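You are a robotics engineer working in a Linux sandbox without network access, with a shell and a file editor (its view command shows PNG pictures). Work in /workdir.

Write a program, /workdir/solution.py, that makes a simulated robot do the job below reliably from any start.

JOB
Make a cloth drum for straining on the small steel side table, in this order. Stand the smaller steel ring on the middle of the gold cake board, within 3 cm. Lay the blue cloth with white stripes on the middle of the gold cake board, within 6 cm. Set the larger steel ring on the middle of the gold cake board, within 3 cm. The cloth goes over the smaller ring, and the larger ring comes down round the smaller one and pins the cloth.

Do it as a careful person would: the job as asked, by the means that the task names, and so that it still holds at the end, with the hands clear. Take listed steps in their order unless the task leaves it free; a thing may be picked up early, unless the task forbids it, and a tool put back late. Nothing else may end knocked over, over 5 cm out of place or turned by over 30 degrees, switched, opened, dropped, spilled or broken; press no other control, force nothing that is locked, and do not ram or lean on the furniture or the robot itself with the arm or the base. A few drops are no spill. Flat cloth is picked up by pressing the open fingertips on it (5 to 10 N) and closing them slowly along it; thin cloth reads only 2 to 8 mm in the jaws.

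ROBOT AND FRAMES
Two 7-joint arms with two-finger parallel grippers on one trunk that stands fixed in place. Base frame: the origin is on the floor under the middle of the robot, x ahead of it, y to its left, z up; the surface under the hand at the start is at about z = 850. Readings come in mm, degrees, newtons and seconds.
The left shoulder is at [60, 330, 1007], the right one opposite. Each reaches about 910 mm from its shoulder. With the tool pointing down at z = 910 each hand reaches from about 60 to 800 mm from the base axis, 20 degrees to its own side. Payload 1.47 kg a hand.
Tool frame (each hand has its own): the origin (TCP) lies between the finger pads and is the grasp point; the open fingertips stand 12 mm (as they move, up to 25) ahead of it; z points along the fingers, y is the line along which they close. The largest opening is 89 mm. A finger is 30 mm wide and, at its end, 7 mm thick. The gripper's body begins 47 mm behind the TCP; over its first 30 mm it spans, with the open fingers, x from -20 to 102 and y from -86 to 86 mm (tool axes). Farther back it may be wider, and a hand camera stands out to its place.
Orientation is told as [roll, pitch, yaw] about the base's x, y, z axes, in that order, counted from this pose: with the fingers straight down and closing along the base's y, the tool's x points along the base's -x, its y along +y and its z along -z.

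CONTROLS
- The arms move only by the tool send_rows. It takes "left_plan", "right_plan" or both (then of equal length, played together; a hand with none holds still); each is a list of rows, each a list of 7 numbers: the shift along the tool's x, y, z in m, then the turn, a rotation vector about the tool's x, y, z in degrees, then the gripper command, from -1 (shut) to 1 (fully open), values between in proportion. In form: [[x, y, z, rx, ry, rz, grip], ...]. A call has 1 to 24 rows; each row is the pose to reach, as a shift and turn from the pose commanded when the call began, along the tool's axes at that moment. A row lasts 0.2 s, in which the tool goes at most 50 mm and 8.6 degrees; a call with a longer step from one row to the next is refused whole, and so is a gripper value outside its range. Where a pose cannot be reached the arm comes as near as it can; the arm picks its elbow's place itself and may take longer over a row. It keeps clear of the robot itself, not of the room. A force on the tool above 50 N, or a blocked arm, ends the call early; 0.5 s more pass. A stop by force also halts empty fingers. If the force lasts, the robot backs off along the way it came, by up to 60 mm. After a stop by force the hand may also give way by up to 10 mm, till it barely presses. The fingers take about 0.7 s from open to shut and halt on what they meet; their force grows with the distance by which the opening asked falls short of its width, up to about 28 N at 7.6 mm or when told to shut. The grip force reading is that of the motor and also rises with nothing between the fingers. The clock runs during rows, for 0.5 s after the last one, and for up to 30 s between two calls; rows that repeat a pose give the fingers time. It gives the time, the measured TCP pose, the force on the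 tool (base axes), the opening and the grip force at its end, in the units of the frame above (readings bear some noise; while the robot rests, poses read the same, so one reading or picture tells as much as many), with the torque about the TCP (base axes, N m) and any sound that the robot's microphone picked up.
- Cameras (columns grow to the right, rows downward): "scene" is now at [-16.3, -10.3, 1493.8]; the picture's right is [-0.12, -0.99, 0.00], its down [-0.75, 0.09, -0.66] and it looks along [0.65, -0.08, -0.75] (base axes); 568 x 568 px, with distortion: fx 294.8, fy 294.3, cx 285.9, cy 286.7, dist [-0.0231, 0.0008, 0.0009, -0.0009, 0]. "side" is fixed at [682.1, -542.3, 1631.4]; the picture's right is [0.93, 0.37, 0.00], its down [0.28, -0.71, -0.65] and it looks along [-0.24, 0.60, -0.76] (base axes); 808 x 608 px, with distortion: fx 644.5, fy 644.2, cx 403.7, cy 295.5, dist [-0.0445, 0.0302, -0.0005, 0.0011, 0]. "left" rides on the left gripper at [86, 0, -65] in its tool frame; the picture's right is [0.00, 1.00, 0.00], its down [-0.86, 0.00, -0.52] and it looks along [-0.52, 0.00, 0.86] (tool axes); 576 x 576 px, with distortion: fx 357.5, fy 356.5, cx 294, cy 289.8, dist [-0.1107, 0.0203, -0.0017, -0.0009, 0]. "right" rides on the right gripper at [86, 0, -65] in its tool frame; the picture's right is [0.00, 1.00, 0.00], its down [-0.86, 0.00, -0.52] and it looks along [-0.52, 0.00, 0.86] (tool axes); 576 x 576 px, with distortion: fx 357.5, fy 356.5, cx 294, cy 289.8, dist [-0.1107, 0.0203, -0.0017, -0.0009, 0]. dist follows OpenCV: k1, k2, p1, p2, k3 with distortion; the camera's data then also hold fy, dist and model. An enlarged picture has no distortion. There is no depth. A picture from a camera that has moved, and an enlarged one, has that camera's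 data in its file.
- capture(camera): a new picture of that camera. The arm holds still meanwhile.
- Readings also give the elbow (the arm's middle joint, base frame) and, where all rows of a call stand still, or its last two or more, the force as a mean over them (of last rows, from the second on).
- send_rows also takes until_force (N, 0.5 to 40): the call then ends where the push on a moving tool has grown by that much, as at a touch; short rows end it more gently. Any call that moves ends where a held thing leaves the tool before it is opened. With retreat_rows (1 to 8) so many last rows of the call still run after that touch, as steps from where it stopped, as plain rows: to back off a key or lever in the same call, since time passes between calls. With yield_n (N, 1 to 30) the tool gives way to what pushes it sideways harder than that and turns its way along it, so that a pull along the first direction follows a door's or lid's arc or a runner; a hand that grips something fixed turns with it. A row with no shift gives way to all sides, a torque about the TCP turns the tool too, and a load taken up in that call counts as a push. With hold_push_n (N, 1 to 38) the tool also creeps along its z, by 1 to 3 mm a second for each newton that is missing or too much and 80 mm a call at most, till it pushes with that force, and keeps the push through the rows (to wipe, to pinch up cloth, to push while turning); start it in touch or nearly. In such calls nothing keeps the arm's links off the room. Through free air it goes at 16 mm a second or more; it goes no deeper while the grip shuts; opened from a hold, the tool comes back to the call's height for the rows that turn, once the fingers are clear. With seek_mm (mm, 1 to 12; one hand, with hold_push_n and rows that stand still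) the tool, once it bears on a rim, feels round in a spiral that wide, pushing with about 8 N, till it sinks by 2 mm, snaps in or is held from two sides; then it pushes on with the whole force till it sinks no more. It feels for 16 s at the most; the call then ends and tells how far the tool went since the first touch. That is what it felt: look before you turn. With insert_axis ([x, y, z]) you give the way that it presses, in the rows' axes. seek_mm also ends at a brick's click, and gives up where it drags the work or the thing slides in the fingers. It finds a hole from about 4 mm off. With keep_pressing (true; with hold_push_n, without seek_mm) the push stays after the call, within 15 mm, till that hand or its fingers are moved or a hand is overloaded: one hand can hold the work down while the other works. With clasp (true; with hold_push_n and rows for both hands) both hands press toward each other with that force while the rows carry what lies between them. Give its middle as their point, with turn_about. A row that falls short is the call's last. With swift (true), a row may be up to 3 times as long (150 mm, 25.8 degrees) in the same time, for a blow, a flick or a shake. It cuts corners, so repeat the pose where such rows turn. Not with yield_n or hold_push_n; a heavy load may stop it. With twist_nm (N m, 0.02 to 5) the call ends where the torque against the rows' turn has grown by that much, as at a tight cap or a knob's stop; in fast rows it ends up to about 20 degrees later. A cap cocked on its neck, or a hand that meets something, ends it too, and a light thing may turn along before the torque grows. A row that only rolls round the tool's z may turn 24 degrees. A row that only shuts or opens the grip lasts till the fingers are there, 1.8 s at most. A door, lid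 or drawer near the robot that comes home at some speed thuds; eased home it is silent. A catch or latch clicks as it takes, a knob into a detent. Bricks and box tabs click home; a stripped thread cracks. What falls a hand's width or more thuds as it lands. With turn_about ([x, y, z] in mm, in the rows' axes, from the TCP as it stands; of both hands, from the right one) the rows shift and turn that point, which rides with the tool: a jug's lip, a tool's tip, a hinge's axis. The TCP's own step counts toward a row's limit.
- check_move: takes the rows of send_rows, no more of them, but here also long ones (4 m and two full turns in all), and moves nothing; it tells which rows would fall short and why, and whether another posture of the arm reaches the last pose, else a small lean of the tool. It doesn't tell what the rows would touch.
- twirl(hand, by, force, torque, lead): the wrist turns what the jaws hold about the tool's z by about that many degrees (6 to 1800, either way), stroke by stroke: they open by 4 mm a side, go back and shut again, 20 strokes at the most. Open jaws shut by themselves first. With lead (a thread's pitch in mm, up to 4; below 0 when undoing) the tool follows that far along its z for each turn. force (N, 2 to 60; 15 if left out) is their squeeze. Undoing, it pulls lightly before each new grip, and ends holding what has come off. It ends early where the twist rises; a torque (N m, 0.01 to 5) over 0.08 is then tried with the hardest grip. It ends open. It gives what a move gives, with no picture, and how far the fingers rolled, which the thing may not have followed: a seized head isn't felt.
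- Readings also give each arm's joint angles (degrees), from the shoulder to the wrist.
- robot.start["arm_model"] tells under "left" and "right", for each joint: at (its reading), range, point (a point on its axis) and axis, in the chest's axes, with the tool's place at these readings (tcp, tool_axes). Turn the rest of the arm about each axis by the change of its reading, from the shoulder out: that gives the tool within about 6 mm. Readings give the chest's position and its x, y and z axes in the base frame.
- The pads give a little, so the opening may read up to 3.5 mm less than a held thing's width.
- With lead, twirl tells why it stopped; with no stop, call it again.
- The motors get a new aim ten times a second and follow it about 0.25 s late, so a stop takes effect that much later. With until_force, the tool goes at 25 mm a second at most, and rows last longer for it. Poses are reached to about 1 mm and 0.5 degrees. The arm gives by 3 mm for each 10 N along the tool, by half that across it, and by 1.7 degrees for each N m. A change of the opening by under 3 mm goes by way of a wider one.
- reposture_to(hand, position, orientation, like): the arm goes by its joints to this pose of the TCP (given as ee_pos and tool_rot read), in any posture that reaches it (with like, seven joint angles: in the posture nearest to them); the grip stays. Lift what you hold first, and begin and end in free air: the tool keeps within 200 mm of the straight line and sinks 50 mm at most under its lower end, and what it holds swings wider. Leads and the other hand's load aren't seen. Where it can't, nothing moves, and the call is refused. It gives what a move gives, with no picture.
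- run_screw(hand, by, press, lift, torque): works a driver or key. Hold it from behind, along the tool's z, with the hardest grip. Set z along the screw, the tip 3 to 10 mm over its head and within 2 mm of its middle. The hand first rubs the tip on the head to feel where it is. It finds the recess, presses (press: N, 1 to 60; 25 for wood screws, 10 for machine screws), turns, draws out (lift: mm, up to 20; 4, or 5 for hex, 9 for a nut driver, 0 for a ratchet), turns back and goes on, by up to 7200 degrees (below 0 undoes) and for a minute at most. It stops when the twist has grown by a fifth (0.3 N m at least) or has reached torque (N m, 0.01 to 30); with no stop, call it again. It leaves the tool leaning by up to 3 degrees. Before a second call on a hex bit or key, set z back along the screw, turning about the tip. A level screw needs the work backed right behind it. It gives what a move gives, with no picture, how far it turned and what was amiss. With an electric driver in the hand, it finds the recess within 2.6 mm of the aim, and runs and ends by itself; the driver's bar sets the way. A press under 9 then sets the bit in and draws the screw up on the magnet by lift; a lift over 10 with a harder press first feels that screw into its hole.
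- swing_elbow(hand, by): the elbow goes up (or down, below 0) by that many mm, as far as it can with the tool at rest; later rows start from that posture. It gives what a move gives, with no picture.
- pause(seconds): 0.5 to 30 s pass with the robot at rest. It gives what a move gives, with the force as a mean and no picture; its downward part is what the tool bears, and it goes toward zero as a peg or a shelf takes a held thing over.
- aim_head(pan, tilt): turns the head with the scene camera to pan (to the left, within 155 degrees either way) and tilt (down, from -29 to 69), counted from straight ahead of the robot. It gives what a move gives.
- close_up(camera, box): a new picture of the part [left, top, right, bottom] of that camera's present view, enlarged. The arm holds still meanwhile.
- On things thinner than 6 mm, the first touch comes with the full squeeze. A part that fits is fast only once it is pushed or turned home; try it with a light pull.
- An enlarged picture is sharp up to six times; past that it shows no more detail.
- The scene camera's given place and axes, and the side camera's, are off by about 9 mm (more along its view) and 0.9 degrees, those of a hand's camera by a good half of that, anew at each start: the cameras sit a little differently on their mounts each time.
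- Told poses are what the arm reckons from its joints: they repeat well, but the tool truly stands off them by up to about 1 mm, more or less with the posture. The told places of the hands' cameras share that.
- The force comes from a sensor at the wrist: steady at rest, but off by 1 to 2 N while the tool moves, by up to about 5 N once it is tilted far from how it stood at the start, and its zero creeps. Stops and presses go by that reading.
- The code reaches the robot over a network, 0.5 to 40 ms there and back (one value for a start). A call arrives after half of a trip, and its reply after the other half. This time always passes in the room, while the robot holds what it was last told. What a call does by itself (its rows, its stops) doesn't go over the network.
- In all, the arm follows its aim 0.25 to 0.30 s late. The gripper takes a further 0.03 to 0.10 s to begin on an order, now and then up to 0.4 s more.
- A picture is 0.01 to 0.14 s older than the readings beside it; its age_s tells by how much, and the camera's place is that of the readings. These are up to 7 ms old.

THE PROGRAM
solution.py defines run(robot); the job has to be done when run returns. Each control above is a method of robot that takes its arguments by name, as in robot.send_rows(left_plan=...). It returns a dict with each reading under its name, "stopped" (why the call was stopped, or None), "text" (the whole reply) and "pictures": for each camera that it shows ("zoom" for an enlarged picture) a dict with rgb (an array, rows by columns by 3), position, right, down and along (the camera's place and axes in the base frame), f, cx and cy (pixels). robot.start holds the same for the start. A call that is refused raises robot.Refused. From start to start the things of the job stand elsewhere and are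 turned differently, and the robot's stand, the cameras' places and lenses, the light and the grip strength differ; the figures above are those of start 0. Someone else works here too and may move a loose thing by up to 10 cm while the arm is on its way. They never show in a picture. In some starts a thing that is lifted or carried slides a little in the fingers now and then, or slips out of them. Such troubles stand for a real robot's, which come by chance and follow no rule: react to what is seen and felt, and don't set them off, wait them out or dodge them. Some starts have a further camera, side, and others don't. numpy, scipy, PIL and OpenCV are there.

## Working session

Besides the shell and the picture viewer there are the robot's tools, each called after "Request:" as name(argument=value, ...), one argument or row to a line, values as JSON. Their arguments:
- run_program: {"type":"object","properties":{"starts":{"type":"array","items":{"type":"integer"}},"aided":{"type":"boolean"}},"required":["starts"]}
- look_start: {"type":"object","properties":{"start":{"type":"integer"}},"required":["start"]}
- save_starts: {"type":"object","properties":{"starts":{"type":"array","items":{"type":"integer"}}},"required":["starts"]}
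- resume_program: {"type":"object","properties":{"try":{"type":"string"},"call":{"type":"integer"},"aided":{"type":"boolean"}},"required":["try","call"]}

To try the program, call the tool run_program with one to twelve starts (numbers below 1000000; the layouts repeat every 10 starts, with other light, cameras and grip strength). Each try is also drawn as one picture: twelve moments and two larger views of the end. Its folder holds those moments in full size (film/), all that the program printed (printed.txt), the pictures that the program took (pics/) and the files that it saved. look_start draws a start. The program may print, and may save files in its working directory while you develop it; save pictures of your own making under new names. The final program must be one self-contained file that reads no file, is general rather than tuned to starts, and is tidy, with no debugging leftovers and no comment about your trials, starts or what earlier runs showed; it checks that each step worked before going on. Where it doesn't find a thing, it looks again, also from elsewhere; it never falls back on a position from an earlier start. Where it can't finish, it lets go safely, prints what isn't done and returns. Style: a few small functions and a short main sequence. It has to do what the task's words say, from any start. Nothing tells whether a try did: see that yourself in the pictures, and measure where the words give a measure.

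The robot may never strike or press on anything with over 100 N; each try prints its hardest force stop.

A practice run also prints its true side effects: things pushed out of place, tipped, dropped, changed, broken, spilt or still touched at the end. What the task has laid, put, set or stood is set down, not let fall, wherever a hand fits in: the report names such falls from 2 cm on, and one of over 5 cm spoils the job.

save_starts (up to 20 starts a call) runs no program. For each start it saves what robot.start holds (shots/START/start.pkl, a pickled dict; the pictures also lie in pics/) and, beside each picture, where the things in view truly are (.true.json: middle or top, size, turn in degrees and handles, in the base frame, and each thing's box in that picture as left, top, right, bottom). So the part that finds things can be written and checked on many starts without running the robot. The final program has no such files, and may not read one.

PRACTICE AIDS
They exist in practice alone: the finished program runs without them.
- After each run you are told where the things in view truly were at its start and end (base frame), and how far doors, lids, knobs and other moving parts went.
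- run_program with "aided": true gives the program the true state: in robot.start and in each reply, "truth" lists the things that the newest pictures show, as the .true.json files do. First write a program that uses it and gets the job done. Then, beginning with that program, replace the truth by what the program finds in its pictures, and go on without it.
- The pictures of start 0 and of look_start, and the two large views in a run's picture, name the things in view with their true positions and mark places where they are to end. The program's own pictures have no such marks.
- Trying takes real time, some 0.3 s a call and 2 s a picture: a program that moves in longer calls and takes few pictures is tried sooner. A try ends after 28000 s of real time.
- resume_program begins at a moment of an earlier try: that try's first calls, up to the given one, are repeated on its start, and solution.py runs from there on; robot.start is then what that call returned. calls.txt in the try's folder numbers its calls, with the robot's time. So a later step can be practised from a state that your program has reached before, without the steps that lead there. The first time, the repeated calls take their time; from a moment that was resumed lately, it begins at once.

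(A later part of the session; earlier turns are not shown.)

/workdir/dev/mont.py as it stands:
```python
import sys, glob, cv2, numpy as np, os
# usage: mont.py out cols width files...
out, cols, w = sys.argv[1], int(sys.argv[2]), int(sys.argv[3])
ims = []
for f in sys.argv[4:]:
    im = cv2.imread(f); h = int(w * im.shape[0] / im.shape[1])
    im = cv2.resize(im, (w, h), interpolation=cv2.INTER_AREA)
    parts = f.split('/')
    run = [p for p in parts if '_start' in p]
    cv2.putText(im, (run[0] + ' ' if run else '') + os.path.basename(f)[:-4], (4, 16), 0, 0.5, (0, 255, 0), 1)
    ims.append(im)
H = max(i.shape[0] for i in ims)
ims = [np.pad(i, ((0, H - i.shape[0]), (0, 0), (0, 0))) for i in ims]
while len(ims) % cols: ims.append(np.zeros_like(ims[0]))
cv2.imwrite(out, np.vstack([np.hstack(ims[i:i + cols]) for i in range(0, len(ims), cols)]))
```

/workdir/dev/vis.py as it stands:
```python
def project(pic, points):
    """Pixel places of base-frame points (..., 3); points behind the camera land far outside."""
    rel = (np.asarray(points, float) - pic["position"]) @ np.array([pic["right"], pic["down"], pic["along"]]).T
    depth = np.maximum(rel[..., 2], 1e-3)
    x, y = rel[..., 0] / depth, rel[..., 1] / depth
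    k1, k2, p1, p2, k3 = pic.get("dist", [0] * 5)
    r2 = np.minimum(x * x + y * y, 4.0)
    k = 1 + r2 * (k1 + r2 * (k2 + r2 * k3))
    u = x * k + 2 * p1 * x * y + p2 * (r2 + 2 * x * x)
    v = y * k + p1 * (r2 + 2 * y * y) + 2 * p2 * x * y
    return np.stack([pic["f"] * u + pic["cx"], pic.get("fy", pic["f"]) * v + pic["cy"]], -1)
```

Request:
run_program(
  starts=[1,2,3,6,7,9,14,15,18,20],
  aided=true,
)

```text
start 1: the program crashed; ended at 24 s after 21 calls; force stops 0; side effects: none; picture: runs/005_start1/film.png
truly, at the start (base frame, mm): second smallest mousse ring middle [723.0, 57.0, 875.0], turned 99.0 degrees; gold cake board face top [462.0, 90.0, 853.0], turned -158.0 degrees; dish cloth middle [501.0, -226.0, 851.0], its own corners [[340.0, -73.0, 851.0], [348.0, -376.0, 851.0], [652.0, -373.0, 851.0], [644.0, -71.0, 851.0]], 100% lying open; largest mousse ring middle [860.0, -157.0, 875.0], turned -144.0 degrees; gold cake board middle [462.0, 90.0, 851.0], turned -158.0 degrees
truly, at the end (base frame, mm): second smallest mousse ring middle [723.0, 57.0, 875.0], turned 99.0 degrees; gold cake board face top [462.0, 90.0, 853.0], turned -158.0 degrees; dish cloth middle [501.0, -226.0, 851.0], its own corners [[340.0, -73.0, 851.0], [348.0, -376.0, 851.0], [652.0, -373.0, 851.0], [644.0, -71.0, 851.0]], 100% lying open; largest mousse ring middle [860.0, -157.0, 875.0], turned -144.0 degrees; gold cake board middle [462.0, 90.0, 851.0], turned -158.0 degrees
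truly, parts that move: griddle dial turns from 0 (shut) to 260 (open) degrees: 0 at the start, 0 to 0 on the way, 0 at the end
[4.8] ready: stop=None
     left [330.2, 300.0, 1129.8] [0.2, 0.1, 90.0] F [0.1, -0.3, -0.3] gap 88.7 0.1 q7 -80.0
     right [329.9, -300.1, 1129.6] [0.1, -0.1, -90.2] F [0.0, -0.3, 0.1] gap 88.7 0.0 q7 -79.8
[]
[139, 213, 461, 398] (568, 568, 3) 429.1 ['position', 'right', 'down', 'along', 'f', 'cx', 'cy', 'age_s', 'rgb']
[192, 213, 410, 306] (568, 568, 3) 638.1 ['position', 'right', 'down', 'along', 'f', 'cx', 'cy', 'age_s', 'rgb']
small [ 668.   80. 1020.] [ 666.6   78.4 1019.7] [-1.9, -0.2, 67.6] None
small [668.  80. 970.] [668.4  80.  968.5] [0.1, 0.0, 67.7] None
large [ 772. -176. 1020.] [ 771.4 -175.8 1020.8] [16.9, 0.1, -78.1] None
large [ 772. -176.  970.] [ 772.6 -175.9  968.8] [13.1, 0.1, -77.6] None
[24.2] cloth: stop=None
     left [602.5, -82.6, 994.7] [0.0, 0.3, 90.2] F [-0.3, 0.1, 0.1] gap 54.7 0.1 q7 -51.1
     right [617.0, -351.6, 991.8] [0.2, -0.2, -89.7] F [0.3, -0.6, 0.1] gap 54.7 0.0 q7 -93.9
Traceback (most recent call last):
  File "solution.py", line 140, in run
    finally: _pk.dump(SPY.log, open("log.pkl", "wb"))
             ~~~~~~~~^^^^^^^^^^^^^^^^^^^^^^^^^^^^^^^^
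AttributeError: Can't get local object '_Spy.__getattr__.<locals>.call'

start 2: the program crashed; ended at 26 s after 21 calls; force stops 0; side effects: none; picture: runs/005_start2/film.png
truly, at the start (base frame, mm): second smallest mousse ring middle [623.0, 127.0, 875.0], turned -73.0 degrees; gold cake board face top [375.0, 125.0, 853.0], turned 175.0 degrees; dish cloth middle [451.0, -176.0, 851.0], its own corners [[290.0, -23.0, 851.0], [298.0, -326.0, 851.0], [602.0, -323.0, 851.0], [594.0, -21.0, 851.0]], 100% lying open; largest mousse ring middle [795.0, -180.0, 875.0], turned -171.0 degrees; griddle dial middle [257.0, 631.0, 817.0], turned to 0.0 degrees (shut 0.0, open 260.0); gold cake board middle [375.0, 125.0, 851.0], turned 175.0 degrees
truly, at the end (base frame, mm): second smallest mousse ring middle [623.0, 127.0, 875.0], turned -73.0 degrees; gold cake board face top [375.0, 125.0, 853.0], turned 175.0 degrees; dish cloth middle [451.0, -176.0, 851.0], its own corners [[290.0, -23.0, 851.0], [298.0, -326.0, 851.0], [602.0, -323.0, 851.0], [594.0, -21.0, 851.0]], 100% lying open; largest mousse ring middle [795.0, -180.0, 875.0], turned -171.0 degrees; gold cake board middle [375.0, 125.0, 851.0], turned 175.0 degrees
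truly, parts that move: griddle dial turns from 0 (shut) to 260 (open) degrees: 0 at the start, 0 to 0 on the way, 0 at the end
[8.3] ready: stop=None
     left [330.5, 300.2, 1130.1] [-0.1, -0.2, 89.9] F [0.4, 0.1, 0.0] gap 88.8 0.1 q7 -80.0
     right [329.5, -300.4, 1130.1] [0.1, 0.2, -90.2] F [0.0, 0.1, 0.0] gap 88.8 0.1 q7 -79.9
[]
[141, 215, 458, 396] (568, 568, 3) 428.1 ['position', 'right', 'down', 'along', 'f', 'cx', 'cy', 'age_s', 'rgb']
[194, 215, 408, 305] (568, 568, 3) 638.4 ['position', 'right', 'down', 'along', 'f', 'cx', 'cy', 'age_s', 'rgb']
small [ 567.  147. 1020.] [ 566.6  148.4 1021.3] [-0.2, 0.0, 70.2] None
small [567. 147. 970.] [566.5 146.9 969.9] [-0.2, 0.0, 70.2] None
large [ 707. -198. 1020.] [ 706.8 -198.7 1019.6] [2.8, 0.0, -78.3] None
large [ 707. -198.  970.] [ 707.2 -197.5  969.4] [0.0, -0.1, -78.5] None
[25.8] cloth: stop=None
     left [558.6, -43.7, 993.6] [0.1, 0.1, 89.7] F [-0.1, 0.1, -0.3] gap 54.8 0.1 q7 -50.0
     right [565.9, -300.7, 991.0] [0.2, 0.1, -90.1] F [0.2, 0.2, -0.1] gap 54.8 0.1 q7 -87.3
Traceback (most recent call last):
  File "solution.py", line 140, in run
    finally: _pk.dump(SPY.log, open("log.pkl", "wb"))
             ~~~~~~~~^^^^^^^^^^^^^^^^^^^^^^^^^^^^^^^^
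AttributeError: Can't get local object '_Spy.__getattr__.<locals>.call'

start 3: the program crashed; ended at 21 s after 21 calls; force stops 0; side effects: none; picture: runs/005_start3/film.png
truly, at the start (base frame, mm): second smallest mousse ring middle [686.0, 78.0, 875.0], turned -74.0 degrees; gold cake board face top [406.0, 144.0, 853.0], turned 74.0 degrees; dish cloth middle [451.0, -176.0, 851.0], its own corners [[290.0, -23.0, 851.0], [298.0, -326.0, 851.0], [602.0, -323.0, 851.0], [594.0, -21.0, 851.0]], 100% lying open; largest mousse ring middle [748.0, -232.0, 875.0], turned -140.0 degrees; gold cake board middle [406.0, 144.0, 851.0], turned 74.0 degrees
truly, at the end (base frame, mm): second smallest mousse ring middle [686.0, 78.0, 875.0], turned -74.0 degrees; gold cake board face top [406.0, 144.0, 853.0], turned 74.0 degrees; dish cloth middle [451.0, -176.0, 851.0], its own corners [[290.0, -23.0, 851.0], [298.0, -326.0, 851.0], [602.0, -323.0, 851.0], [594.0, -21.0, 851.0]], 100% lying open; largest mousse ring middle [748.0, -232.0, 875.0], turned -140.0 degrees; gold cake board middle [406.0, 144.0, 851.0], turned 74.0 degrees
[4.8] ready: stop=None
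     left [329.6, 300.4, 1129.7] [-0.1, 0.0, 89.9] F [0.0, 0.0, 0.0] gap 88.8 0.0 q7 -80.1
     right [329.8, -300.0, 1129.9] [0.2, 0.1, -89.8] F [0.1, 0.2, 0.4] gap 88.8 0.0 q7 -80.0
[]
[119, 204, 483, 413] (568, 568, 3) 428.6 ['position', 'right', 'down', 'along', 'f', 'cx', 'cy', 'age_s', 'rgb']
[179, 204, 426, 308] (568, 568, 3) 635.9 ['position', 'right', 'down', 'along', 'f', 'cx', 'cy', 'age_s', 'rgb']
small [ 630.  100. 1020.] [ 630.4  100.2 1024.3] [-0.3, -0.3, 67.9] None
small [630. 100. 970.] [630.1  99.7 968.4] [-0.2, 0.4, 67.9] None
large [ 659. -245. 1020.] [ 659.5 -246.2 1019.3] [-0.3, 0.2, -82.0] None
large [ 659. -245.  970.] [ 658.4 -245.1  969.4] [0.0, -0.2, -82.1] None
[20.7] cloth: stop=None
     left [560.0, -41.4, 991.6] [-0.1, -0.2, 90.0] F [0.1, -0.4, -0.2] gap 54.8 0.0 q7 -49.9
     right [566.7, -301.2, 990.8] [0.2, 0.0, -89.7] F [0.0, -0.2, 0.4] gap 54.8 0.0 q7 -87.8
Traceback (most recent call last):
  File "solution.py", line 140, in run
    finally: _pk.dump(SPY.log, open("log.pkl", "wb"))
             ~~~~~~~~^^^^^^^^^^^^^^^^^^^^^^^^^^^^^^^^
AttributeError: Can't get local object '_Spy.__getattr__.<locals>.call'

start 6: the program crashed; ended at 27 s after 21 calls; force stops 0; side effects: none; picture: runs/005_start6/film.png
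truly, at the start (base frame, mm): second smallest mousse ring middle [629.0, 114.0, 875.0], turned 88.0 degrees; gold cake board face top [389.0, 145.0, 853.0], turned -146.0 degrees; dish cloth middle [451.0, -176.0, 851.0], its own corners [[290.0, -23.0, 851.0], [298.0, -326.0, 851.0], [602.0, -323.0, 851.0], [594.0, -21.0, 851.0]], 100% lying open; largest mousse ring middle [853.0, -77.0, 875.0], turned 153.0 degrees; griddle dial middle [257.0, 631.0, 817.0], turned to 0.0 degrees (shut 0.0, open 260.0); grease drawer middle [392.0, 812.0, 784.0], slid to 0.0 (shut 0.0, open 240.0); gold cake board middle [389.0, 145.0, 851.0], turned -146.0 degrees
truly, at the end (base frame, mm): second smallest mousse ring middle [629.0, 114.0, 875.0], turned 88.0 degrees; gold cake board face top [389.0, 145.0, 853.0], turned -146.0 degrees; dish cloth middle [451.0, -176.0, 851.0], its own corners [[290.0, -23.0, 851.0], [298.0, -326.0, 851.0], [602.0, -323.0, 851.0], [594.0, -21.0, 851.0]], 100% lying open; largest mousse ring middle [853.0, -77.0, 875.0], turned 153.0 degrees; gold cake board middle [389.0, 145.0, 851.0], turned -146.0 degrees
truly, parts that move: griddle dial turns from 0 (shut) to 260 (open) degrees: 0 at the start, 0 to 0 on the way, 0 at the end; grease drawer slides from 0 (shut) to 240 (open) mm: 0 at the start, 0 to 0 on the way, 0 at the end
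[8.3] ready: stop=None
     left [329.8, 299.8, 1129.9] [-0.1, 0.1, 89.9] F [-0.3, 0.0, -0.2] gap 88.8 0.2 q7 -79.9
     right [329.5, -300.0, 1130.0] [0.1, 0.1, -90.0] F [-0.1, -0.5, 0.5] gap 88.8 0.1 q7 -80.0
[]
[138, 213, 461, 399] (568, 568, 3) 429.1 ['position', 'right', 'down', 'along', 'f', 'cx', 'cy', 'age_s', 'rgb']
[191, 213, 410, 306] (568, 568, 3) 637.2 ['position', 'right', 'down', 'along', 'f', 'cx', 'cy', 'age_s', 'rgb']
small [ 573.  135. 1020.] [ 572.5  133.5 1020.4] [0.2, 0.1, 69.0] None
small [573. 135. 970.] [573.3 135.8 969. ] [0.1, 0.1, 69.5] None
large [ 767. -104. 1020.] [ 766.6 -104.6 1019.5] [19.9, -0.2, -72.2] None
large [ 767. -104.  970.] [ 767.2 -103.5  968.7] [16.0, 0.3, -72.2] None
[27.0] cloth: stop=None
     left [560.7, -41.8, 991.1] [0.0, -0.1, 89.9] F [0.2, 0.1, 0.2] gap 54.8 0.0 q7 -50.0
     right [566.6, -301.3, 992.2] [0.1, -0.1, -90.0] F [0.1, 0.0, 0.1] gap 54.8 0.1 q7 -87.1
Traceback (most recent call last):
  File "solution.py", line 140, in run
    finally: _pk.dump(SPY.log, open("log.pkl", "wb"))
             ~~~~~~~~^^^^^^^^^^^^^^^^^^^^^^^^^^^^^^^^
AttributeError: Can't get local object '_Spy.__getattr__.<locals>.call'

start 7: the program crashed; ended at 23 s after 21 calls; force stops 0; side effects: none; picture: runs/005_start7/film.png
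truly, at the start (base frame, mm): second smallest mousse ring middle [749.0, 80.0, 875.0], turned -53.0 degrees; gold cake board face top [480.0, 80.0, 853.0], turned -90.0 degrees; dish cloth middle [501.0, -226.0, 851.0], its own corners [[340.0, -73.0, 851.0], [348.0, -376.0, 851.0], [652.0, -373.0, 851.0], [644.0, -71.0, 851.0]], 100% lying open; largest mousse ring middle [864.0, -226.0, 875.0], turned 166.0 degrees; gold cake board middle [480.0, 80.0, 851.0], turned -90.0 degrees
truly, at the end (base frame, mm): second smallest mousse ring middle [749.0, 80.0, 875.0], turned -53.0 degrees; gold cake board face top [480.0, 80.0, 853.0], turned -90.0 degrees; dish cloth middle [501.0, -226.0, 851.0], its own corners [[340.0, -73.0, 851.0], [348.0, -376.0, 851.0], [652.0, -373.0, 851.0], [644.0, -71.0, 851.0]], 100% lying open; largest mousse ring middle [864.0, -226.0, 875.0], turned 166.0 degrees; gold cake board middle [480.0, 80.0, 851.0], turned -90.0 degrees
truly, parts that move: griddle dial turns from 0 (shut) to 260 (open) degrees: 0 at the start, 0 to 0 on the way, 0 at the end
[5.0] ready: stop=None
     left [330.0, 299.4, 1129.9] [0.0, 0.1, 90.0] F [0.2, -0.2, 0.2] gap 88.8 0.1 q7 -79.9
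     right [330.1, -299.9, 1130.1] [0.2, 0.0, -89.9] F [0.4, 0.3, 0.1] gap 88.8 0.0 q7 -80.1
[]
[130, 209, 471, 405] (568, 568, 3) 429.4 ['position', 'right', 'down', 'along', 'f', 'cx', 'cy', 'age_s', 'rgb']
[186, 209, 418, 307] (568, 568, 3) 635.3 ['position', 'right', 'down', 'along', 'f', 'cx', 'cy', 'age_s', 'rgb']
small [ 693.  100. 1020.] [ 692.4   98.6 1020.8] [-5.0, 0.0, 69.9] None
small [693. 100. 970.] [692.9  99.8 969. ] [-1.1, 0.0, 69.9] None
large [ 775. -238. 1020.] [ 774.8 -238.6 1020.2] [14.8, 0.1, -82.9] None
large [ 775. -238.  970.] [ 774.5 -237.9  968.4] [11.1, 0.0, -82.5] None
[23.3] cloth: stop=None
     left [602.6, -82.2, 992.8] [-0.1, -0.1, 90.4] F [-0.1, 0.1, 0.2] gap 54.8 0.0 q7 -50.4
     right [617.1, -350.8, 991.2] [0.0, 0.1, -89.9] F [0.5, 0.1, 0.1] gap 54.8 0.1 q7 -94.0
Traceback (most recent call last):
  File "solution.py", line 140, in run
    finally: _pk.dump(SPY.log, open("log.pkl", "wb"))
             ~~~~~~~~^^^^^^^^^^^^^^^^^^^^^^^^^^^^^^^^
AttributeError: Can't get local object '_Spy.__getattr__.<locals>.call'

start 9: the program crashed; ended at 24 s after 21 calls; force stops 0; side effects: none; picture: runs/005_start9/film.png
truly, at the start (base frame, mm): second smallest mousse ring middle [623.0, 67.0, 875.0], turned -7.0 degrees; gold cake board face top [408.0, 121.0, 853.0], turned -90.0 degrees; dish cloth middle [401.0, -176.0, 851.0], its own corners [[240.0, -23.0, 851.0], [248.0, -326.0, 851.0], [552.0, -323.0, 851.0], [544.0, -21.0, 851.0]], 100% lying open; largest mousse ring middle [820.0, 28.0, 875.0], turned -96.0 degrees; gold cake board middle [408.0, 121.0, 851.0], turned -90.0 degrees
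truly, at the end (base frame, mm): second smallest mousse ring middle [623.0, 67.0, 875.0], turned -7.0 degrees; gold cake board face top [408.0, 121.0, 853.0], turned -90.0 degrees; dish cloth middle [401.0, -176.0, 851.0], its own corners [[240.0, -23.0, 851.0], [248.0, -326.0, 851.0], [552.0, -323.0, 851.0], [544.0, -21.0, 851.0]], 100% lying open; largest mousse ring middle [820.0, 28.0, 875.0], turned -96.0 degrees; gold cake board middle [408.0, 121.0, 851.0], turned -90.0 degrees
[4.8] ready: stop=None
     left [329.8, 300.1, 1129.4] [0.0, 0.2, 89.9] F [-0.2, -0.4, 0.3] gap 88.8 0.0 q7 -80.0
     right [330.1, -300.0, 1129.7] [0.0, 0.1, -90.0] F [-0.2, -0.2, -0.3] gap 88.8 0.0 q7 -79.9
[]
[141, 215, 458, 397] (568, 568, 3) 428.7 ['position', 'right', 'down', 'along', 'f', 'cx', 'cy', 'age_s', 'rgb']
[193, 215, 408, 306] (568, 568, 3) 636.5 ['position', 'right', 'down', 'along', 'f', 'cx', 'cy', 'age_s', 'rgb']
small [ 569.   92. 1020.] [ 568.    91.2 1020.8] [-0.3, 0.1, 64.9] None
small [569.  92. 970.] [568.7  92.4 969.2] [0.0, 0.1, 65.0] None
large [ 739.  -10. 1020.] [ 738.2  -11.  1020.8] [20.9, 0.1, -64.8] None
large [739. -10. 970.] [739.1 -10.3 968.7] [18.2, -0.1, -64.8] None
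[23.7] cloth: stop=None
     left [508.4, -42.2, 992.7] [-0.1, 0.2, 89.7] F [0.3, 0.3, 0.2] gap 54.9 0.0 q7 -46.9
     right [518.1, -299.5, 993.0] [0.1, -0.2, -90.1] F [0.3, 0.1, 0.0] gap 54.9 0.1 q7 -85.8
Traceback (most recent call last):
  File "solution.py", line 140, in run
    finally: _pk.dump(SPY.log, open("log.pkl", "wb"))
             ~~~~~~~~^^^^^^^^^^^^^^^^^^^^^^^^^^^^^^^^
AttributeError: Can't get local object '_Spy.__getattr__.<locals>.call'

start 14: the program crashed; ended at 26 s after 21 calls; force stops 0; side effects: none; picture: runs/005_start14/film.png
truly, at the start (base frame, mm): second smallest mousse ring middle [675.0, 108.0, 875.0], turned -110.0 degrees; gold cake board face top [362.0, 134.0, 853.0], turned -91.0 degrees; dish cloth middle [451.0, -176.0, 851.0], its own corners [[290.0, -23.0, 851.0], [298.0, -326.0, 851.0], [602.0, -323.0, 851.0], [594.0, -21.0, 851.0]], 100% lying open; largest mousse ring middle [773.0, -104.0, 875.0], turned 31.0 degrees; griddle dial middle [257.0, 631.0, 817.0], turned to 0.0 degrees (shut 0.0, open 260.0); gold cake board middle [362.0, 134.0, 851.0], turned -91.0 degrees
truly, at the end (base frame, mm): second smallest mousse ring middle [675.0, 108.0, 875.0], turned -110.0 degrees; gold cake board face top [362.0, 134.0, 853.0], turned -91.0 degrees; dish cloth middle [451.0, -176.0, 851.0], its own corners [[290.0, -23.0, 851.0], [298.0, -326.0, 851.0], [602.0, -323.0, 851.0], [594.0, -21.0, 851.0]], 100% lying open; largest mousse ring middle [773.0, -104.0, 875.0], turned 31.0 degrees; gold cake board middle [362.0, 134.0, 851.0], turned -91.0 degrees
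truly, parts that move: griddle dial turns from 0 (shut) to 260 (open) degrees: 0 at the start, 0 to 0 on the way, 0 at the end
[8.1] ready: stop=None
     left [330.0, 300.1, 1130.0] [-0.2, -0.1, 90.2] F [-0.2, 0.1, -0.2] gap 88.9 0.1 q7 -79.7
     right [330.1, -300.0, 1130.1] [0.0, -0.1, -90.1] F [0.7, 0.4, 0.1] gap 88.9 0.0 q7 -79.8
[]
[109, 199, 495, 422] (568, 568, 3) 429.1 ['position', 'right', 'down', 'along', 'f', 'cx', 'cy', 'age_s', 'rgb']
[172, 199, 434, 310] (568, 568, 3) 636.4 ['position', 'right', 'down', 'along', 'f', 'cx', 'cy', 'age_s', 'rgb']
small [ 619.  128. 1020.] [ 618.1  128.4 1022.5] [-0.1, 0.0, 69.9] None
small [619. 128. 970.] [619.2 128.3 968.2] [0.3, 0.1, 70.4] None
large [ 687. -131. 1020.] [ 686.3 -131.1 1021.2] [2.0, 0.0, -72.5] None
large [ 687. -131.  970.] [ 687.9 -131.1  968.7] [-0.1, -0.1, -72.0] None
[26.1] cloth: stop=None
     left [560.9, -42.5, 990.9] [0.2, -0.3, 90.3] F [0.2, 0.0, -0.1] gap 54.7 0.0 q7 -49.4
     right [565.8, -300.0, 990.9] [0.3, 0.5, -90.2] F [0.0, 0.1, 0.3] gap 54.7 0.1 q7 -87.3
Traceback (most recent call last):
  File "solution.py", line 140, in run
    finally: _pk.dump(SPY.log, open("log.pkl", "wb"))
             ~~~~~~~~^^^^^^^^^^^^^^^^^^^^^^^^^^^^^^^^
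AttributeError: Can't get local object '_Spy.__getattr__.<locals>.call'

start 15: the program crashed; ended at 23 s after 21 calls; force stops 0; side effects: none; picture: runs/005_start15/film.png
truly, at the start (base frame, mm): second smallest mousse ring middle [585.0, 65.0, 875.0], turned 179.0 degrees; gold cake board face top [348.0, 130.0, 853.0], turned -95.0 degrees; dish cloth middle [401.0, -176.0, 851.0], its own corners [[240.0, -23.0, 851.0], [248.0, -326.0, 851.0], [552.0, -323.0, 851.0], [544.0, -21.0, 851.0]], 100% lying open; largest mousse ring middle [816.0, -219.0, 875.0], turned -131.0 degrees; gold cake board middle [348.0, 130.0, 851.0], turned -95.0 degrees
truly, at the end (base frame, mm): second smallest mousse ring middle [585.0, 65.0, 875.0], turned 179.0 degrees; gold cake board face top [348.0, 130.0, 853.0], turned -95.0 degrees; dish cloth middle [401.0, -176.0, 851.0], its own corners [[240.0, -23.0, 851.0], [248.0, -326.0, 851.0], [552.0, -323.0, 851.0], [544.0, -21.0, 851.0]], 100% lying open; largest mousse ring middle [816.0, -219.0, 875.0], turned -131.0 degrees; gold cake board middle [348.0, 130.0, 851.0], turned -95.0 degrees
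[5.0] ready: stop=None
     left [330.0, 300.1, 1130.0] [0.1, 0.1, 90.1] F [-0.1, 0.3, 0.1] gap 88.8 0.1 q7 -80.2
     right [330.1, -300.2, 1129.7] [-0.1, 0.1, -90.1] F [0.2, 0.1, -0.5] gap 88.8 0.1 q7 -80.0
[]
[128, 208, 474, 407] (568, 568, 3) 429.3 ['position', 'right', 'down', 'along', 'f', 'cx', 'cy', 'age_s', 'rgb']
[185, 208, 419, 307] (568, 568, 3) 638.9 ['position', 'right', 'down', 'along', 'f', 'cx', 'cy', 'age_s', 'rgb']
small [ 531.   92. 1020.] [ 530.4   91.2 1019.6] [0.4, -0.1, 63.1] None
small [531.  92. 970.] [532.7  92.4 970.3] [-0.2, 0.2, 63.6] None
large [ 727. -232. 1020.] [ 727.1 -232.9 1021.9] [5.0, -0.3, -82.0] None
large [ 727. -232.  970.] [ 726.8 -231.8  968.9] [1.2, 0.3, -81.4] None
[23.2] cloth: stop=None
     left [510.3, -41.4, 992.6] [-0.1, 0.0, 90.1] F [0.2, 0.2, -0.2] gap 54.8 0.1 q7 -46.5
     right [517.3, -300.7, 991.1] [-0.3, -0.1, -89.7] F [0.3, 0.2, -0.2] gap 54.8 0.1 q7 -86.2
Traceback (most recent call last):
  File "solution.py", line 140, in run
    finally: _pk.dump(SPY.log, open("log.pkl", "wb"))
             ~~~~~~~~^^^^^^^^^^^^^^^^^^^^^^^^^^^^^^^^
AttributeError: Can't get local object '_Spy.__getattr__.<locals>.call'

start 18: the program crashed; ended at 22 s after 21 calls; force stops 0; side effects: none; picture: runs/005_start18/film.png
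truly, at the start (base frame, mm): second smallest mousse ring middle [675.0, 11.0, 875.0], turned 93.0 degrees; gold cake board face top [472.0, 135.0, 853.0], turned 100.0 degrees; dish cloth middle [451.0, -176.0, 851.0], its own corners [[290.0, -23.0, 851.0], [298.0, -326.0, 851.0], [602.0, -323.0, 851.0], [594.0, -21.0, 851.0]], 100% lying open; largest mousse ring middle [843.0, -216.0, 875.0], turned -101.0 degrees; gold cake board middle [472.0, 135.0, 851.0], turned 100.0 degrees
truly, at the end (base frame, mm): second smallest mousse ring middle [675.0, 11.0, 875.0], turned 93.0 degrees; gold cake board face top [472.0, 135.0, 853.0], turned 100.0 degrees; dish cloth middle [451.0, -176.0, 851.0], its own corners [[290.0, -23.0, 851.0], [298.0, -326.0, 851.0], [602.0, -323.0, 851.0], [594.0, -21.0, 851.0]], 100% lying open; largest mousse ring middle [843.0, -216.0, 875.0], turned -101.0 degrees; gold cake board middle [472.0, 135.0, 851.0], turned 100.0 degrees
[5.4] ready: stop=None
     left [330.2, 300.2, 1129.9] [-0.1, 0.0, 90.2] F [-0.1, -0.2, 0.0] gap 88.8 0.0 q7 -79.6
     right [330.2, -300.2, 1129.9] [-0.1, 0.2, -90.2] F [-0.1, 0.4, 0.2] gap 88.8 0.0 q7 -80.0
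[]
[129, 209, 472, 406] (568, 568, 3) 429.0 ['position', 'right', 'down', 'along', 'f', 'cx', 'cy', 'age_s', 'rgb']
[185, 209, 418, 307] (568, 568, 3) 635.6 ['position', 'right', 'down', 'along', 'f', 'cx', 'cy', 'age_s', 'rgb']
small [ 622.   39. 1020.] [ 621.7   38.8 1021.3] [0.2, -0.1, 62.7] None
small [622.  39. 970.] [622.1  38.4 967.6] [-0.1, -0.3, 62.7] None
large [ 754. -229. 1020.] [ 753.9 -229.2 1019.7] [10.9, -0.4, -81.8] None
large [ 754. -229.  970.] [ 754.3 -229.   971.7] [7.2, 0.2, -81.8] None
[22.3] cloth: stop=None
     left [560.2, -42.1, 992.0] [-0.1, 0.0, 89.9] F [-0.1, 0.0, 0.0] gap 54.8 0.1 q7 -49.9
     right [567.7, -301.5, 990.6] [0.1, 0.1, -89.6] F [0.1, 0.1, 0.7] gap 54.8 0.1 q7 -87.9
Traceback (most recent call last):
  File "solution.py", line 140, in run
    finally: _pk.dump(SPY.log, open("log.pkl", "wb"))
             ~~~~~~~~^^^^^^^^^^^^^^^^^^^^^^^^^^^^^^^^
AttributeError: Can't get local object '_Spy.__getattr__.<locals>.call'

start 20: the program crashed; ended at 21 s after 21 calls; force stops 0; side effects: none; picture: runs/005_start20/film.png
truly, at the start (base frame, mm): second smallest mousse ring middle [680.0, 130.0, 875.0], turned -90.0 degrees; gold cake board face top [465.0, 131.0, 853.0], turned 16.0 degrees; dish cloth middle [451.0, -176.0, 851.0], its own corners [[290.0, -23.0, 851.0], [298.0, -326.0, 851.0], [602.0, -323.0, 851.0], [594.0, -21.0, 851.0]], 100% lying open; largest mousse ring middle [757.0, -65.0, 875.0], turned 106.0 degrees; gold cake board middle [465.0, 131.0, 851.0], turned 16.0 degrees
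truly, at the end (base frame, mm): second smallest mousse ring middle [680.0, 130.0, 875.0], turned -90.0 degrees; gold cake board face top [465.0, 131.0, 853.0], turned 16.0 degrees; dish cloth middle [451.0, -176.0, 851.0], its own corners [[290.0, -23.0, 851.0], [298.0, -326.0, 851.0], [602.0, -323.0, 851.0], [594.0, -21.0, 851.0]], 100% lying open; largest mousse ring middle [757.0, -65.0, 875.0], turned 106.0 degrees; gold cake board middle [465.0, 131.0, 851.0], turned 16.0 degrees
[5.0] ready: stop=None
     left [330.1, 299.8, 1130.2] [-0.2, -0.2, 90.1] F [-0.2, -0.2, 0.3] gap 88.8 0.2 q7 -79.7
     right [330.4, -300.5, 1130.1] [-0.2, 0.0, -90.2] F [-0.3, 0.1, 0.2] gap 88.8 0.1 q7 -79.8
[]
[125, 207, 476, 409] (568, 568, 3) 429.2 ['position', 'right', 'down', 'along', 'f', 'cx', 'cy', 'age_s', 'rgb']
[183, 207, 421, 307] (568, 568, 3) 637.3 ['position', 'right', 'down', 'along', 'f', 'cx', 'cy', 'age_s', 'rgb']
small [ 623.  148. 1020.] [ 623.4  148.5 1021.6] [-0.1, 0.0, 72.2] None
small [623. 148. 970.] [622.4 148.5 969. ] [-0.2, 0.0, 72.2] None
large [ 673.  -97. 1020.] [ 674.   -97.1 1022.3] [2.2, -0.2, -69.4] None
large [673. -97. 970.] [672.4 -96.5 969.2] [0.2, 0.2, -69.1] None
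[20.5] cloth: stop=None
     left [558.2, -43.6, 990.3] [-0.1, -0.1, 90.0] F [-0.1, 0.0, -0.3] gap 54.8 0.0 q7 -49.2
     right [568.0, -300.5, 991.9] [-0.1, 0.1, -89.7] F [-0.4, 0.1, 0.2] gap 54.8 0.1 q7 -87.5
Traceback (most recent call last):
  File "solution.py", line 140, in run
    finally: _pk.dump(SPY.log, open("log.pkl", "wb"))
             ~~~~~~~~^^^^^^^^^^^^^^^^^^^^^^^^^^^^^^^^
AttributeError: Can't get local object '_Spy.__getattr__.<locals>.call'
```

```bash
cd /workdir; ls runs/005_start1/pics/*.png | xargs -n1 basename | tr '\n' ' '; python3 dev/mont.py view/m.png 5 380 $(for s in 1 9 18; do ls runs/005_start$s/pics/*.png | grep -v 000_; done)
```

```text
000_left.png 000_right.png 000_scene.png 000_side.png 006_scene.png 007_zoom.png 008_zoom.png 010_left.png 013_left.png 015_left.png 019_right.png 021_right.png 024_left.png 025_right.png 
```

View /workdir/view/m.png

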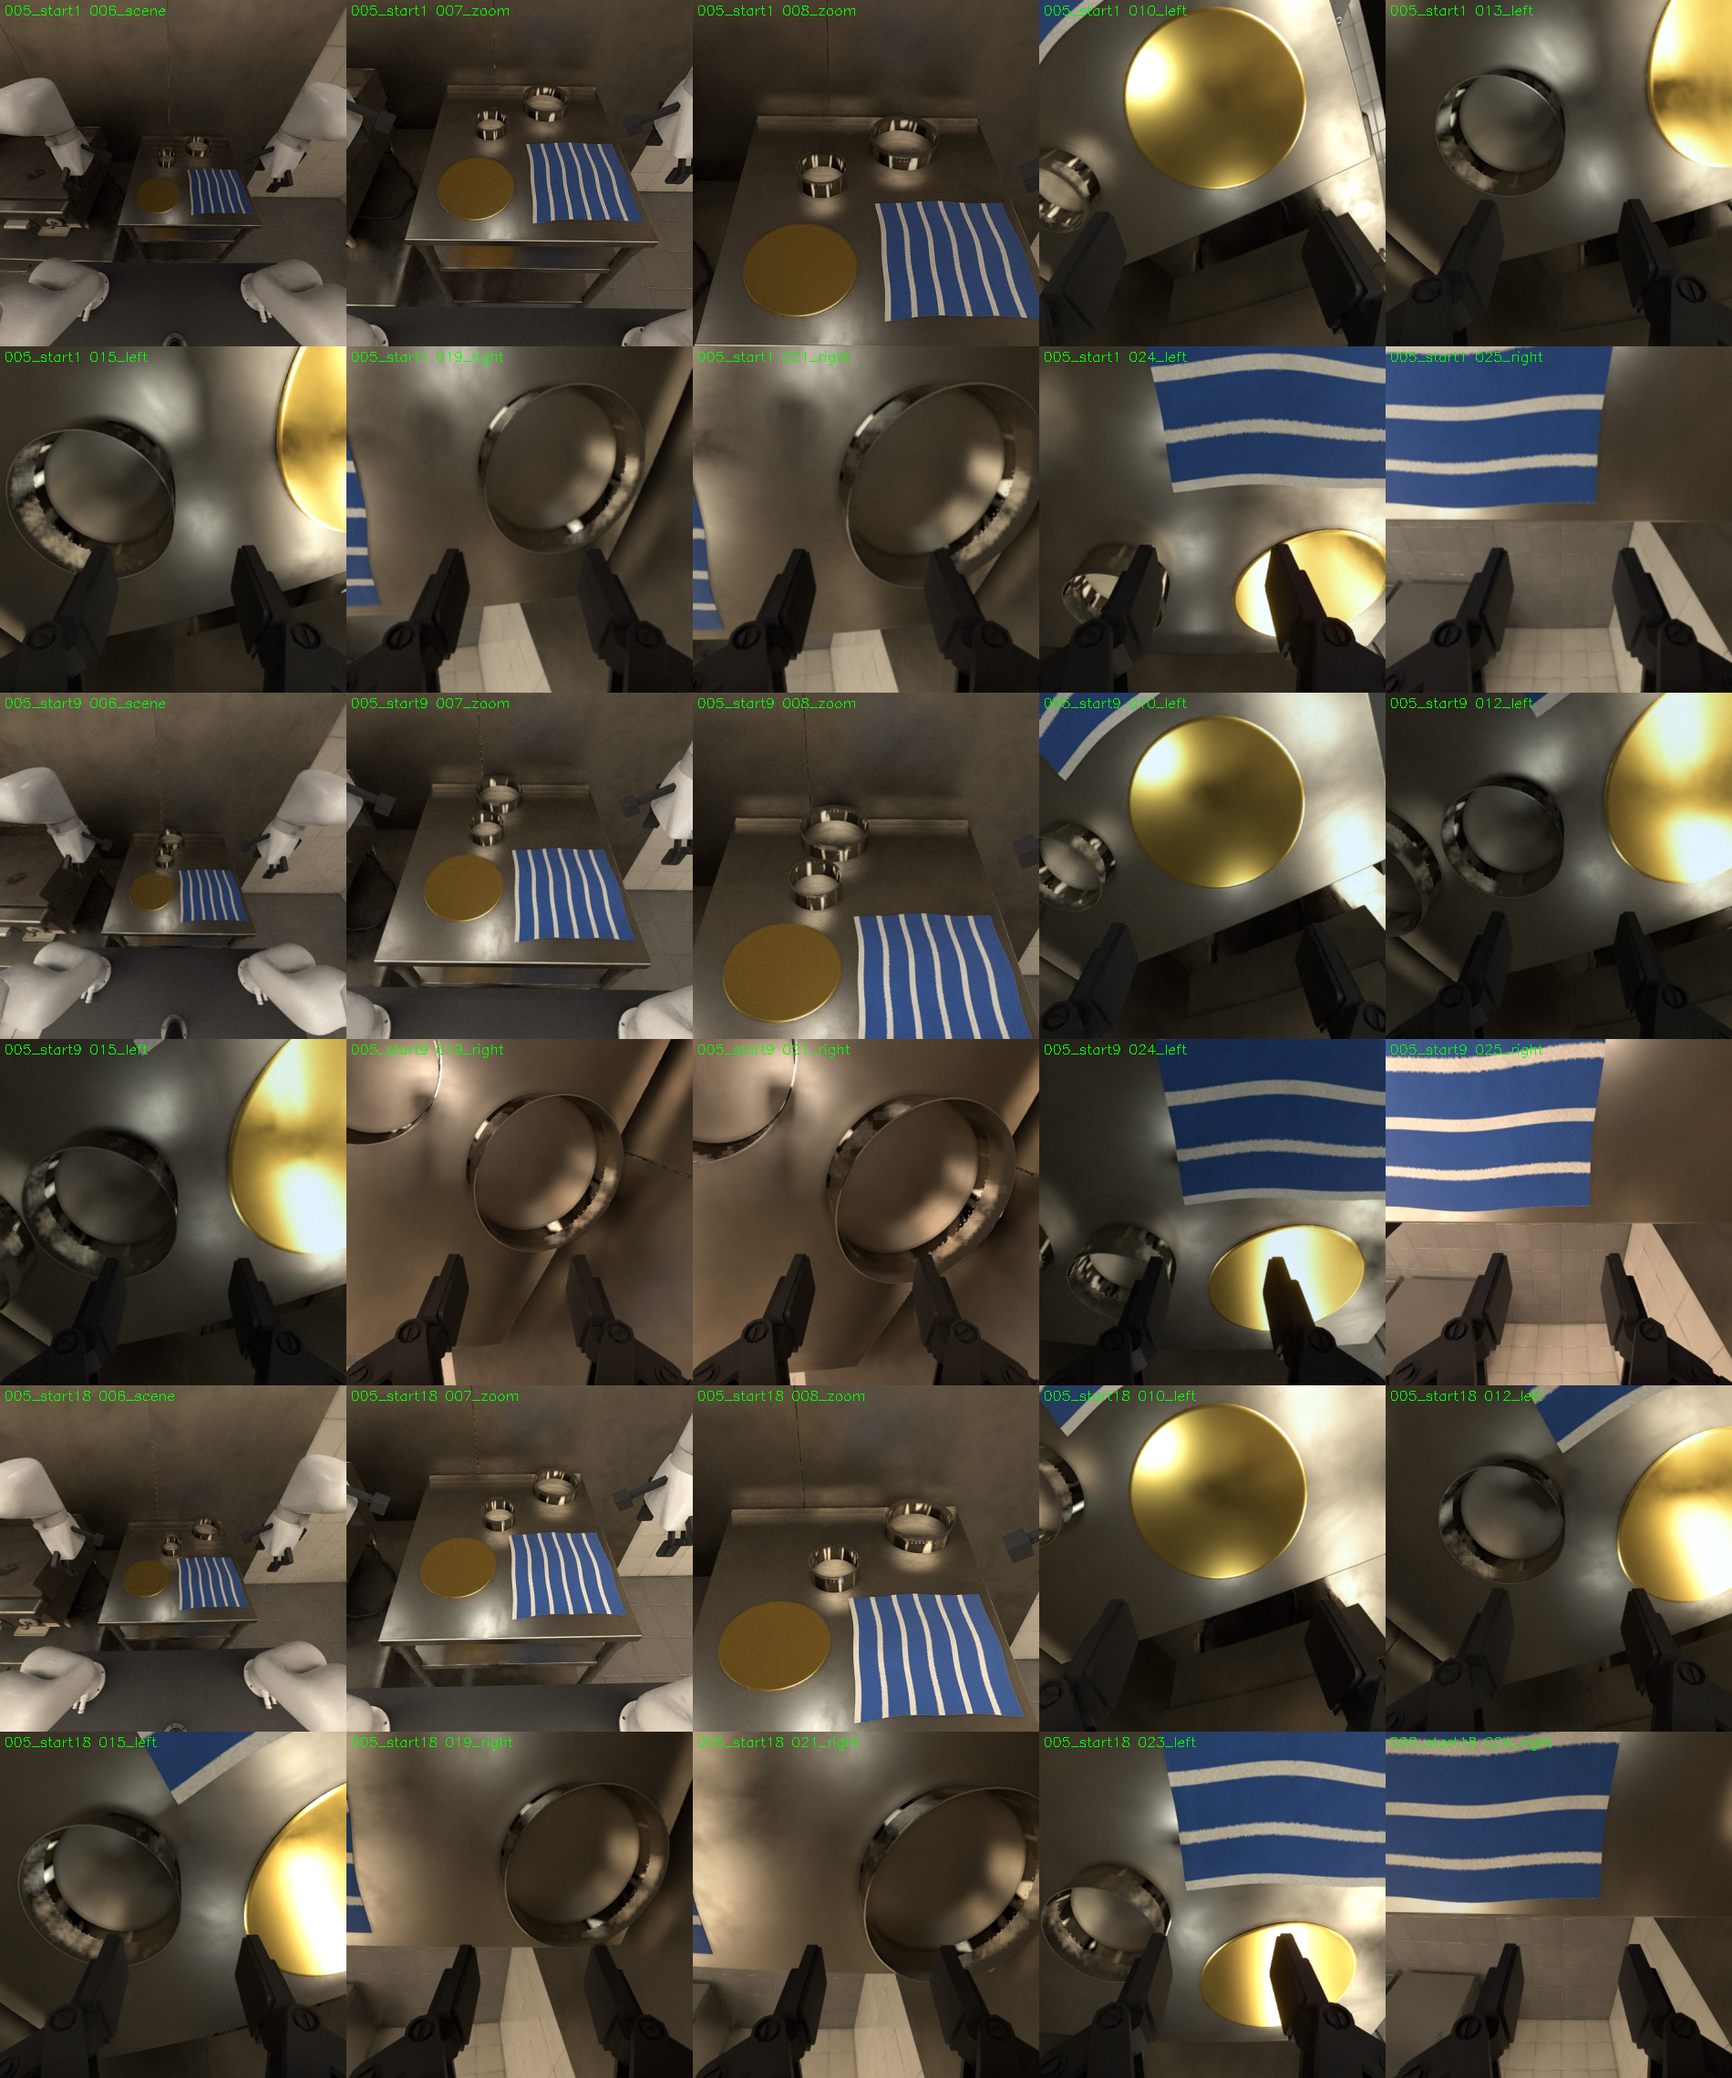

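```bash
cd /workdir/dev; cat > data.py <<'EOF'
import numpy as np, cv2, json, glob, pickle, os
def load(png):
    p = json.load(open(png[:-4] + '.json'))
    p = {k: (np.array(v) if isinstance(v, list) else v) for k, v in p.items()}
    p['rgb'] = cv2.imread(png)[:, :, ::-1].copy()
    return p
KEY = {"second smallest mousse ring": "small", "largest mousse ring": "large", "dish cloth": "cloth", "gold cake board": "board"}
def truth(start):
    T = {}
    for f in glob.glob(f'/workdir/shots/{start % 10}/pics/*.true.json'):
        for t in json.load(open(f))['things']:
            if t['name'] in KEY: T[KEY[t['name']]] = t
    return T
EOF
cat >> vis.py <<'EOF'


def plan_view(pic, z, centre, half, step):
    """The picture redrawn on the level plane at height z: (colours, seen mask, xy of each cell)."""
    ticks = np.arange(-half, half + step / 2, step)
    xy = np.stack(np.meshgrid(centre[0] + ticks, centre[1] + ticks, indexing="ij"), -1)
    px = project(pic, np.dstack([xy, np.full(xy.shape[:2], z)])).astype(np.float32)
    rows, cols = pic["rgb"].shape[:2]
    seen = (px >= 1).all(-1) & (px[..., 0] < cols - 2) & (px[..., 1] < rows - 2)
    smooth = cv2.GaussianBlur(pic["rgb"].astype(np.float32), (0, 0), 0.7)
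    return cv2.remap(smooth, px, None, cv2.INTER_LINEAR, borderMode=cv2.BORDER_REPLICATE), seen, xy


def circle_votes(colours, seen, radius, K=2.0, S=1.0, W=1.0):
    """For each cell, how well the edges agree with a circle of this radius (in cells) about it: 0 to 1."""
    level = np.log(colours + 12)
    gx, gy = cv2.Sobel(level, -1, 0, 1), cv2.Sobel(level, -1, 1, 0)
    xx, yy, xy = (cv2.GaussianBlur(t.sum(-1), (0, 0), S) for t in (gx * gx, gy * gy, gx * gy))
    weight = seen / (xx + yy + K * np.median((xx + yy)[seen]) + 1e-6)
    span = np.arange(-int(radius) - 4, int(radius) + 5)
    offset = span[:, None] + 1j * span[None, :]
    band = np.exp(-0.5 * ((np.abs(offset) - radius) / W) ** 2)
    kernel = band / band.sum() * np.exp(2j * np.angle(offset))
    return sum(cv2.filter2D((part * weight).astype(np.float32), -1, k.astype(np.float32), borderType=cv2.BORDER_CONSTANT)
               for part, k in ((xx - yy, kernel.real), (2 * xy, kernel.imag)))
EOF
cat > t2.py <<'EOF'
from data import *
import sys, time
exec(open('vis.py').read())
SH={'small':(59.5,(850,900)),'large':(89.5,(850,900)),'board':(115,(852,))}
def find(pic,k,centre,half,step,**kw):
    r,zs=SH[k]; tot=0
    for z in zs:
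        c,seen,xy=plan_view(pic,z,centre,half+r,step); tot=tot+circle_votes(c,seen,r/step,**kw)/len(zs)
    return tot,xy
def ev(items,**kw):
    out=[]
    for pic,k,t,centre,half,step in items:
        v,xy=find(pic,k,centre,half,step,**kw)
        d=np.linalg.norm(xy-t,axis=-1); near=d<40
        i=np.unravel_index(np.where(near,v,-1).argmax(),v.shape)
        far=np.linalg.norm(xy-xy[i],axis=-1)>15
        out.append((*(xy[i]-t),v[i],v[far].max()))
    return np.array(out)
sets={}
for d in sorted(glob.glob('../runs/005_start*')):
    s=int(d.split('start')[1]); T=truth(s); fs=[f for f in sorted(glob.glob(d+'/pics/*.png')) if '/000_' not in f]
    P=[load(f) for f in fs]
    for k in SH:
        t=np.array(T[k]['centre'][:2])
        for n,i,st in(('scene',0,3),('zoom1',1,2.5),('zoom2',2,2.5)): sets.setdefault((n,k),[]).append((P[i],k,t,(600,-20),400,st))
        for n,i in {'board':(('h',3),),'small':(('h1020',4),('h970',5)),'large':(('h1020',6),('h970',7))}[k]: sets.setdefault((n,k),[]).append((P[i],k,t,t,130,1.5))
np.set_printoptions(precision=2,suppress=True,linewidth=200)
for key in sorted(sets):
    t0=time.time(); o=ev(sets[key])
    print(key,'err mean',o[:,:2].mean(0).round(1),'sd',o[:,:2].std(0).round(1),'max',np.hypot(o[:,0],o[:,1]).max().round(1),'score min/mean',o[:,2].min().round(2),o[:,2].mean().round(2),'false max',o[:,3].max().round(2),'ratio min',(o[:,2]/o[:,3]).min().round(2), round((time.time()-t0)/len(o),2))
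EOF
python3 t2.py
```

```text
('h', 'board') err mean [ 1.9 -0.8] sd [2.2 3.8] max 8.0 score min/mean 0.72 0.88 false max 0.32 ratio min 2.27 0.08
('h1020', 'large') err mean [ 0.7 -1.1] sd [4.1 4.4] max 8.6 score min/mean 0.56 0.72 false max 0.36 ratio min 1.74 0.07
('h1020', 'small') err mean [ 0.4 -1.7] sd [2.3 3.7] max 9.5 score min/mean 0.72 0.78 false max 0.33 ratio min 2.28 0.05
('h970', 'large') err mean [ 0.2 -1.1] sd [3.8 4.5] max 8.7 score min/mean 0.32 0.51 false max 0.27 ratio min 1.3 0.07
('h970', 'small') err mean [-0.2 -2. ] sd [2.5 3.7] max 9.5 score min/mean 0.55 0.67 false max 0.32 ratio min 1.97 0.05
('scene', 'board') err mean [6.7 1.5] sd [11.6  5.9] max 22.5 score min/mean 0.67 0.76 false max 0.53 ratio min 1.46 0.04
('scene', 'large') err mean [3.8 2.8] sd [21.1  9.3] max 39.5 score min/mean 0.37 0.49 false max 0.39 ratio min 1.23 0.09
('scene', 'small') err mean [3.7 2. ] sd [15.4  7.8] max 27.5 score min/mean 0.3 0.39 false max 0.46 ratio min 0.77 0.07
('zoom1', 'board') err mean [5. 1.] sd [11.8  6.3] max 22.0 score min/mean 0.77 0.84 false max 0.5 ratio min 1.73 0.06
('zoom1', 'large') err mean [1.8 1.8] sd [20.   9.1] max 38.5 score min/mean 0.42 0.6 false max 0.45 ratio min 1.36 0.15
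('zoom1', 'small') err mean [2.4 0.8] sd [15.8  7.9] max 29.3 score min/mean 0.51 0.55 false max 0.45 ratio min 1.2 0.11
('zoom2', 'board') err mean [5.3 0.5] sd [12.2  6.1] max 22.5 score min/mean 0.66 0.8 false max 0.49 ratio min 1.66 0.06
('zoom2', 'large') err mean [1.6 1.3] sd [20.1  8.8] max 38.5 score min/mean 0.46 0.62 false max 0.46 ratio min 1.44 0.13
('zoom2', 'small') err mean [1.7 0.6] sd [15.5  8.2] max 30.0 score min/mean 0.56 0.6 false max 0.5 ratio min 1.25 0.1
```

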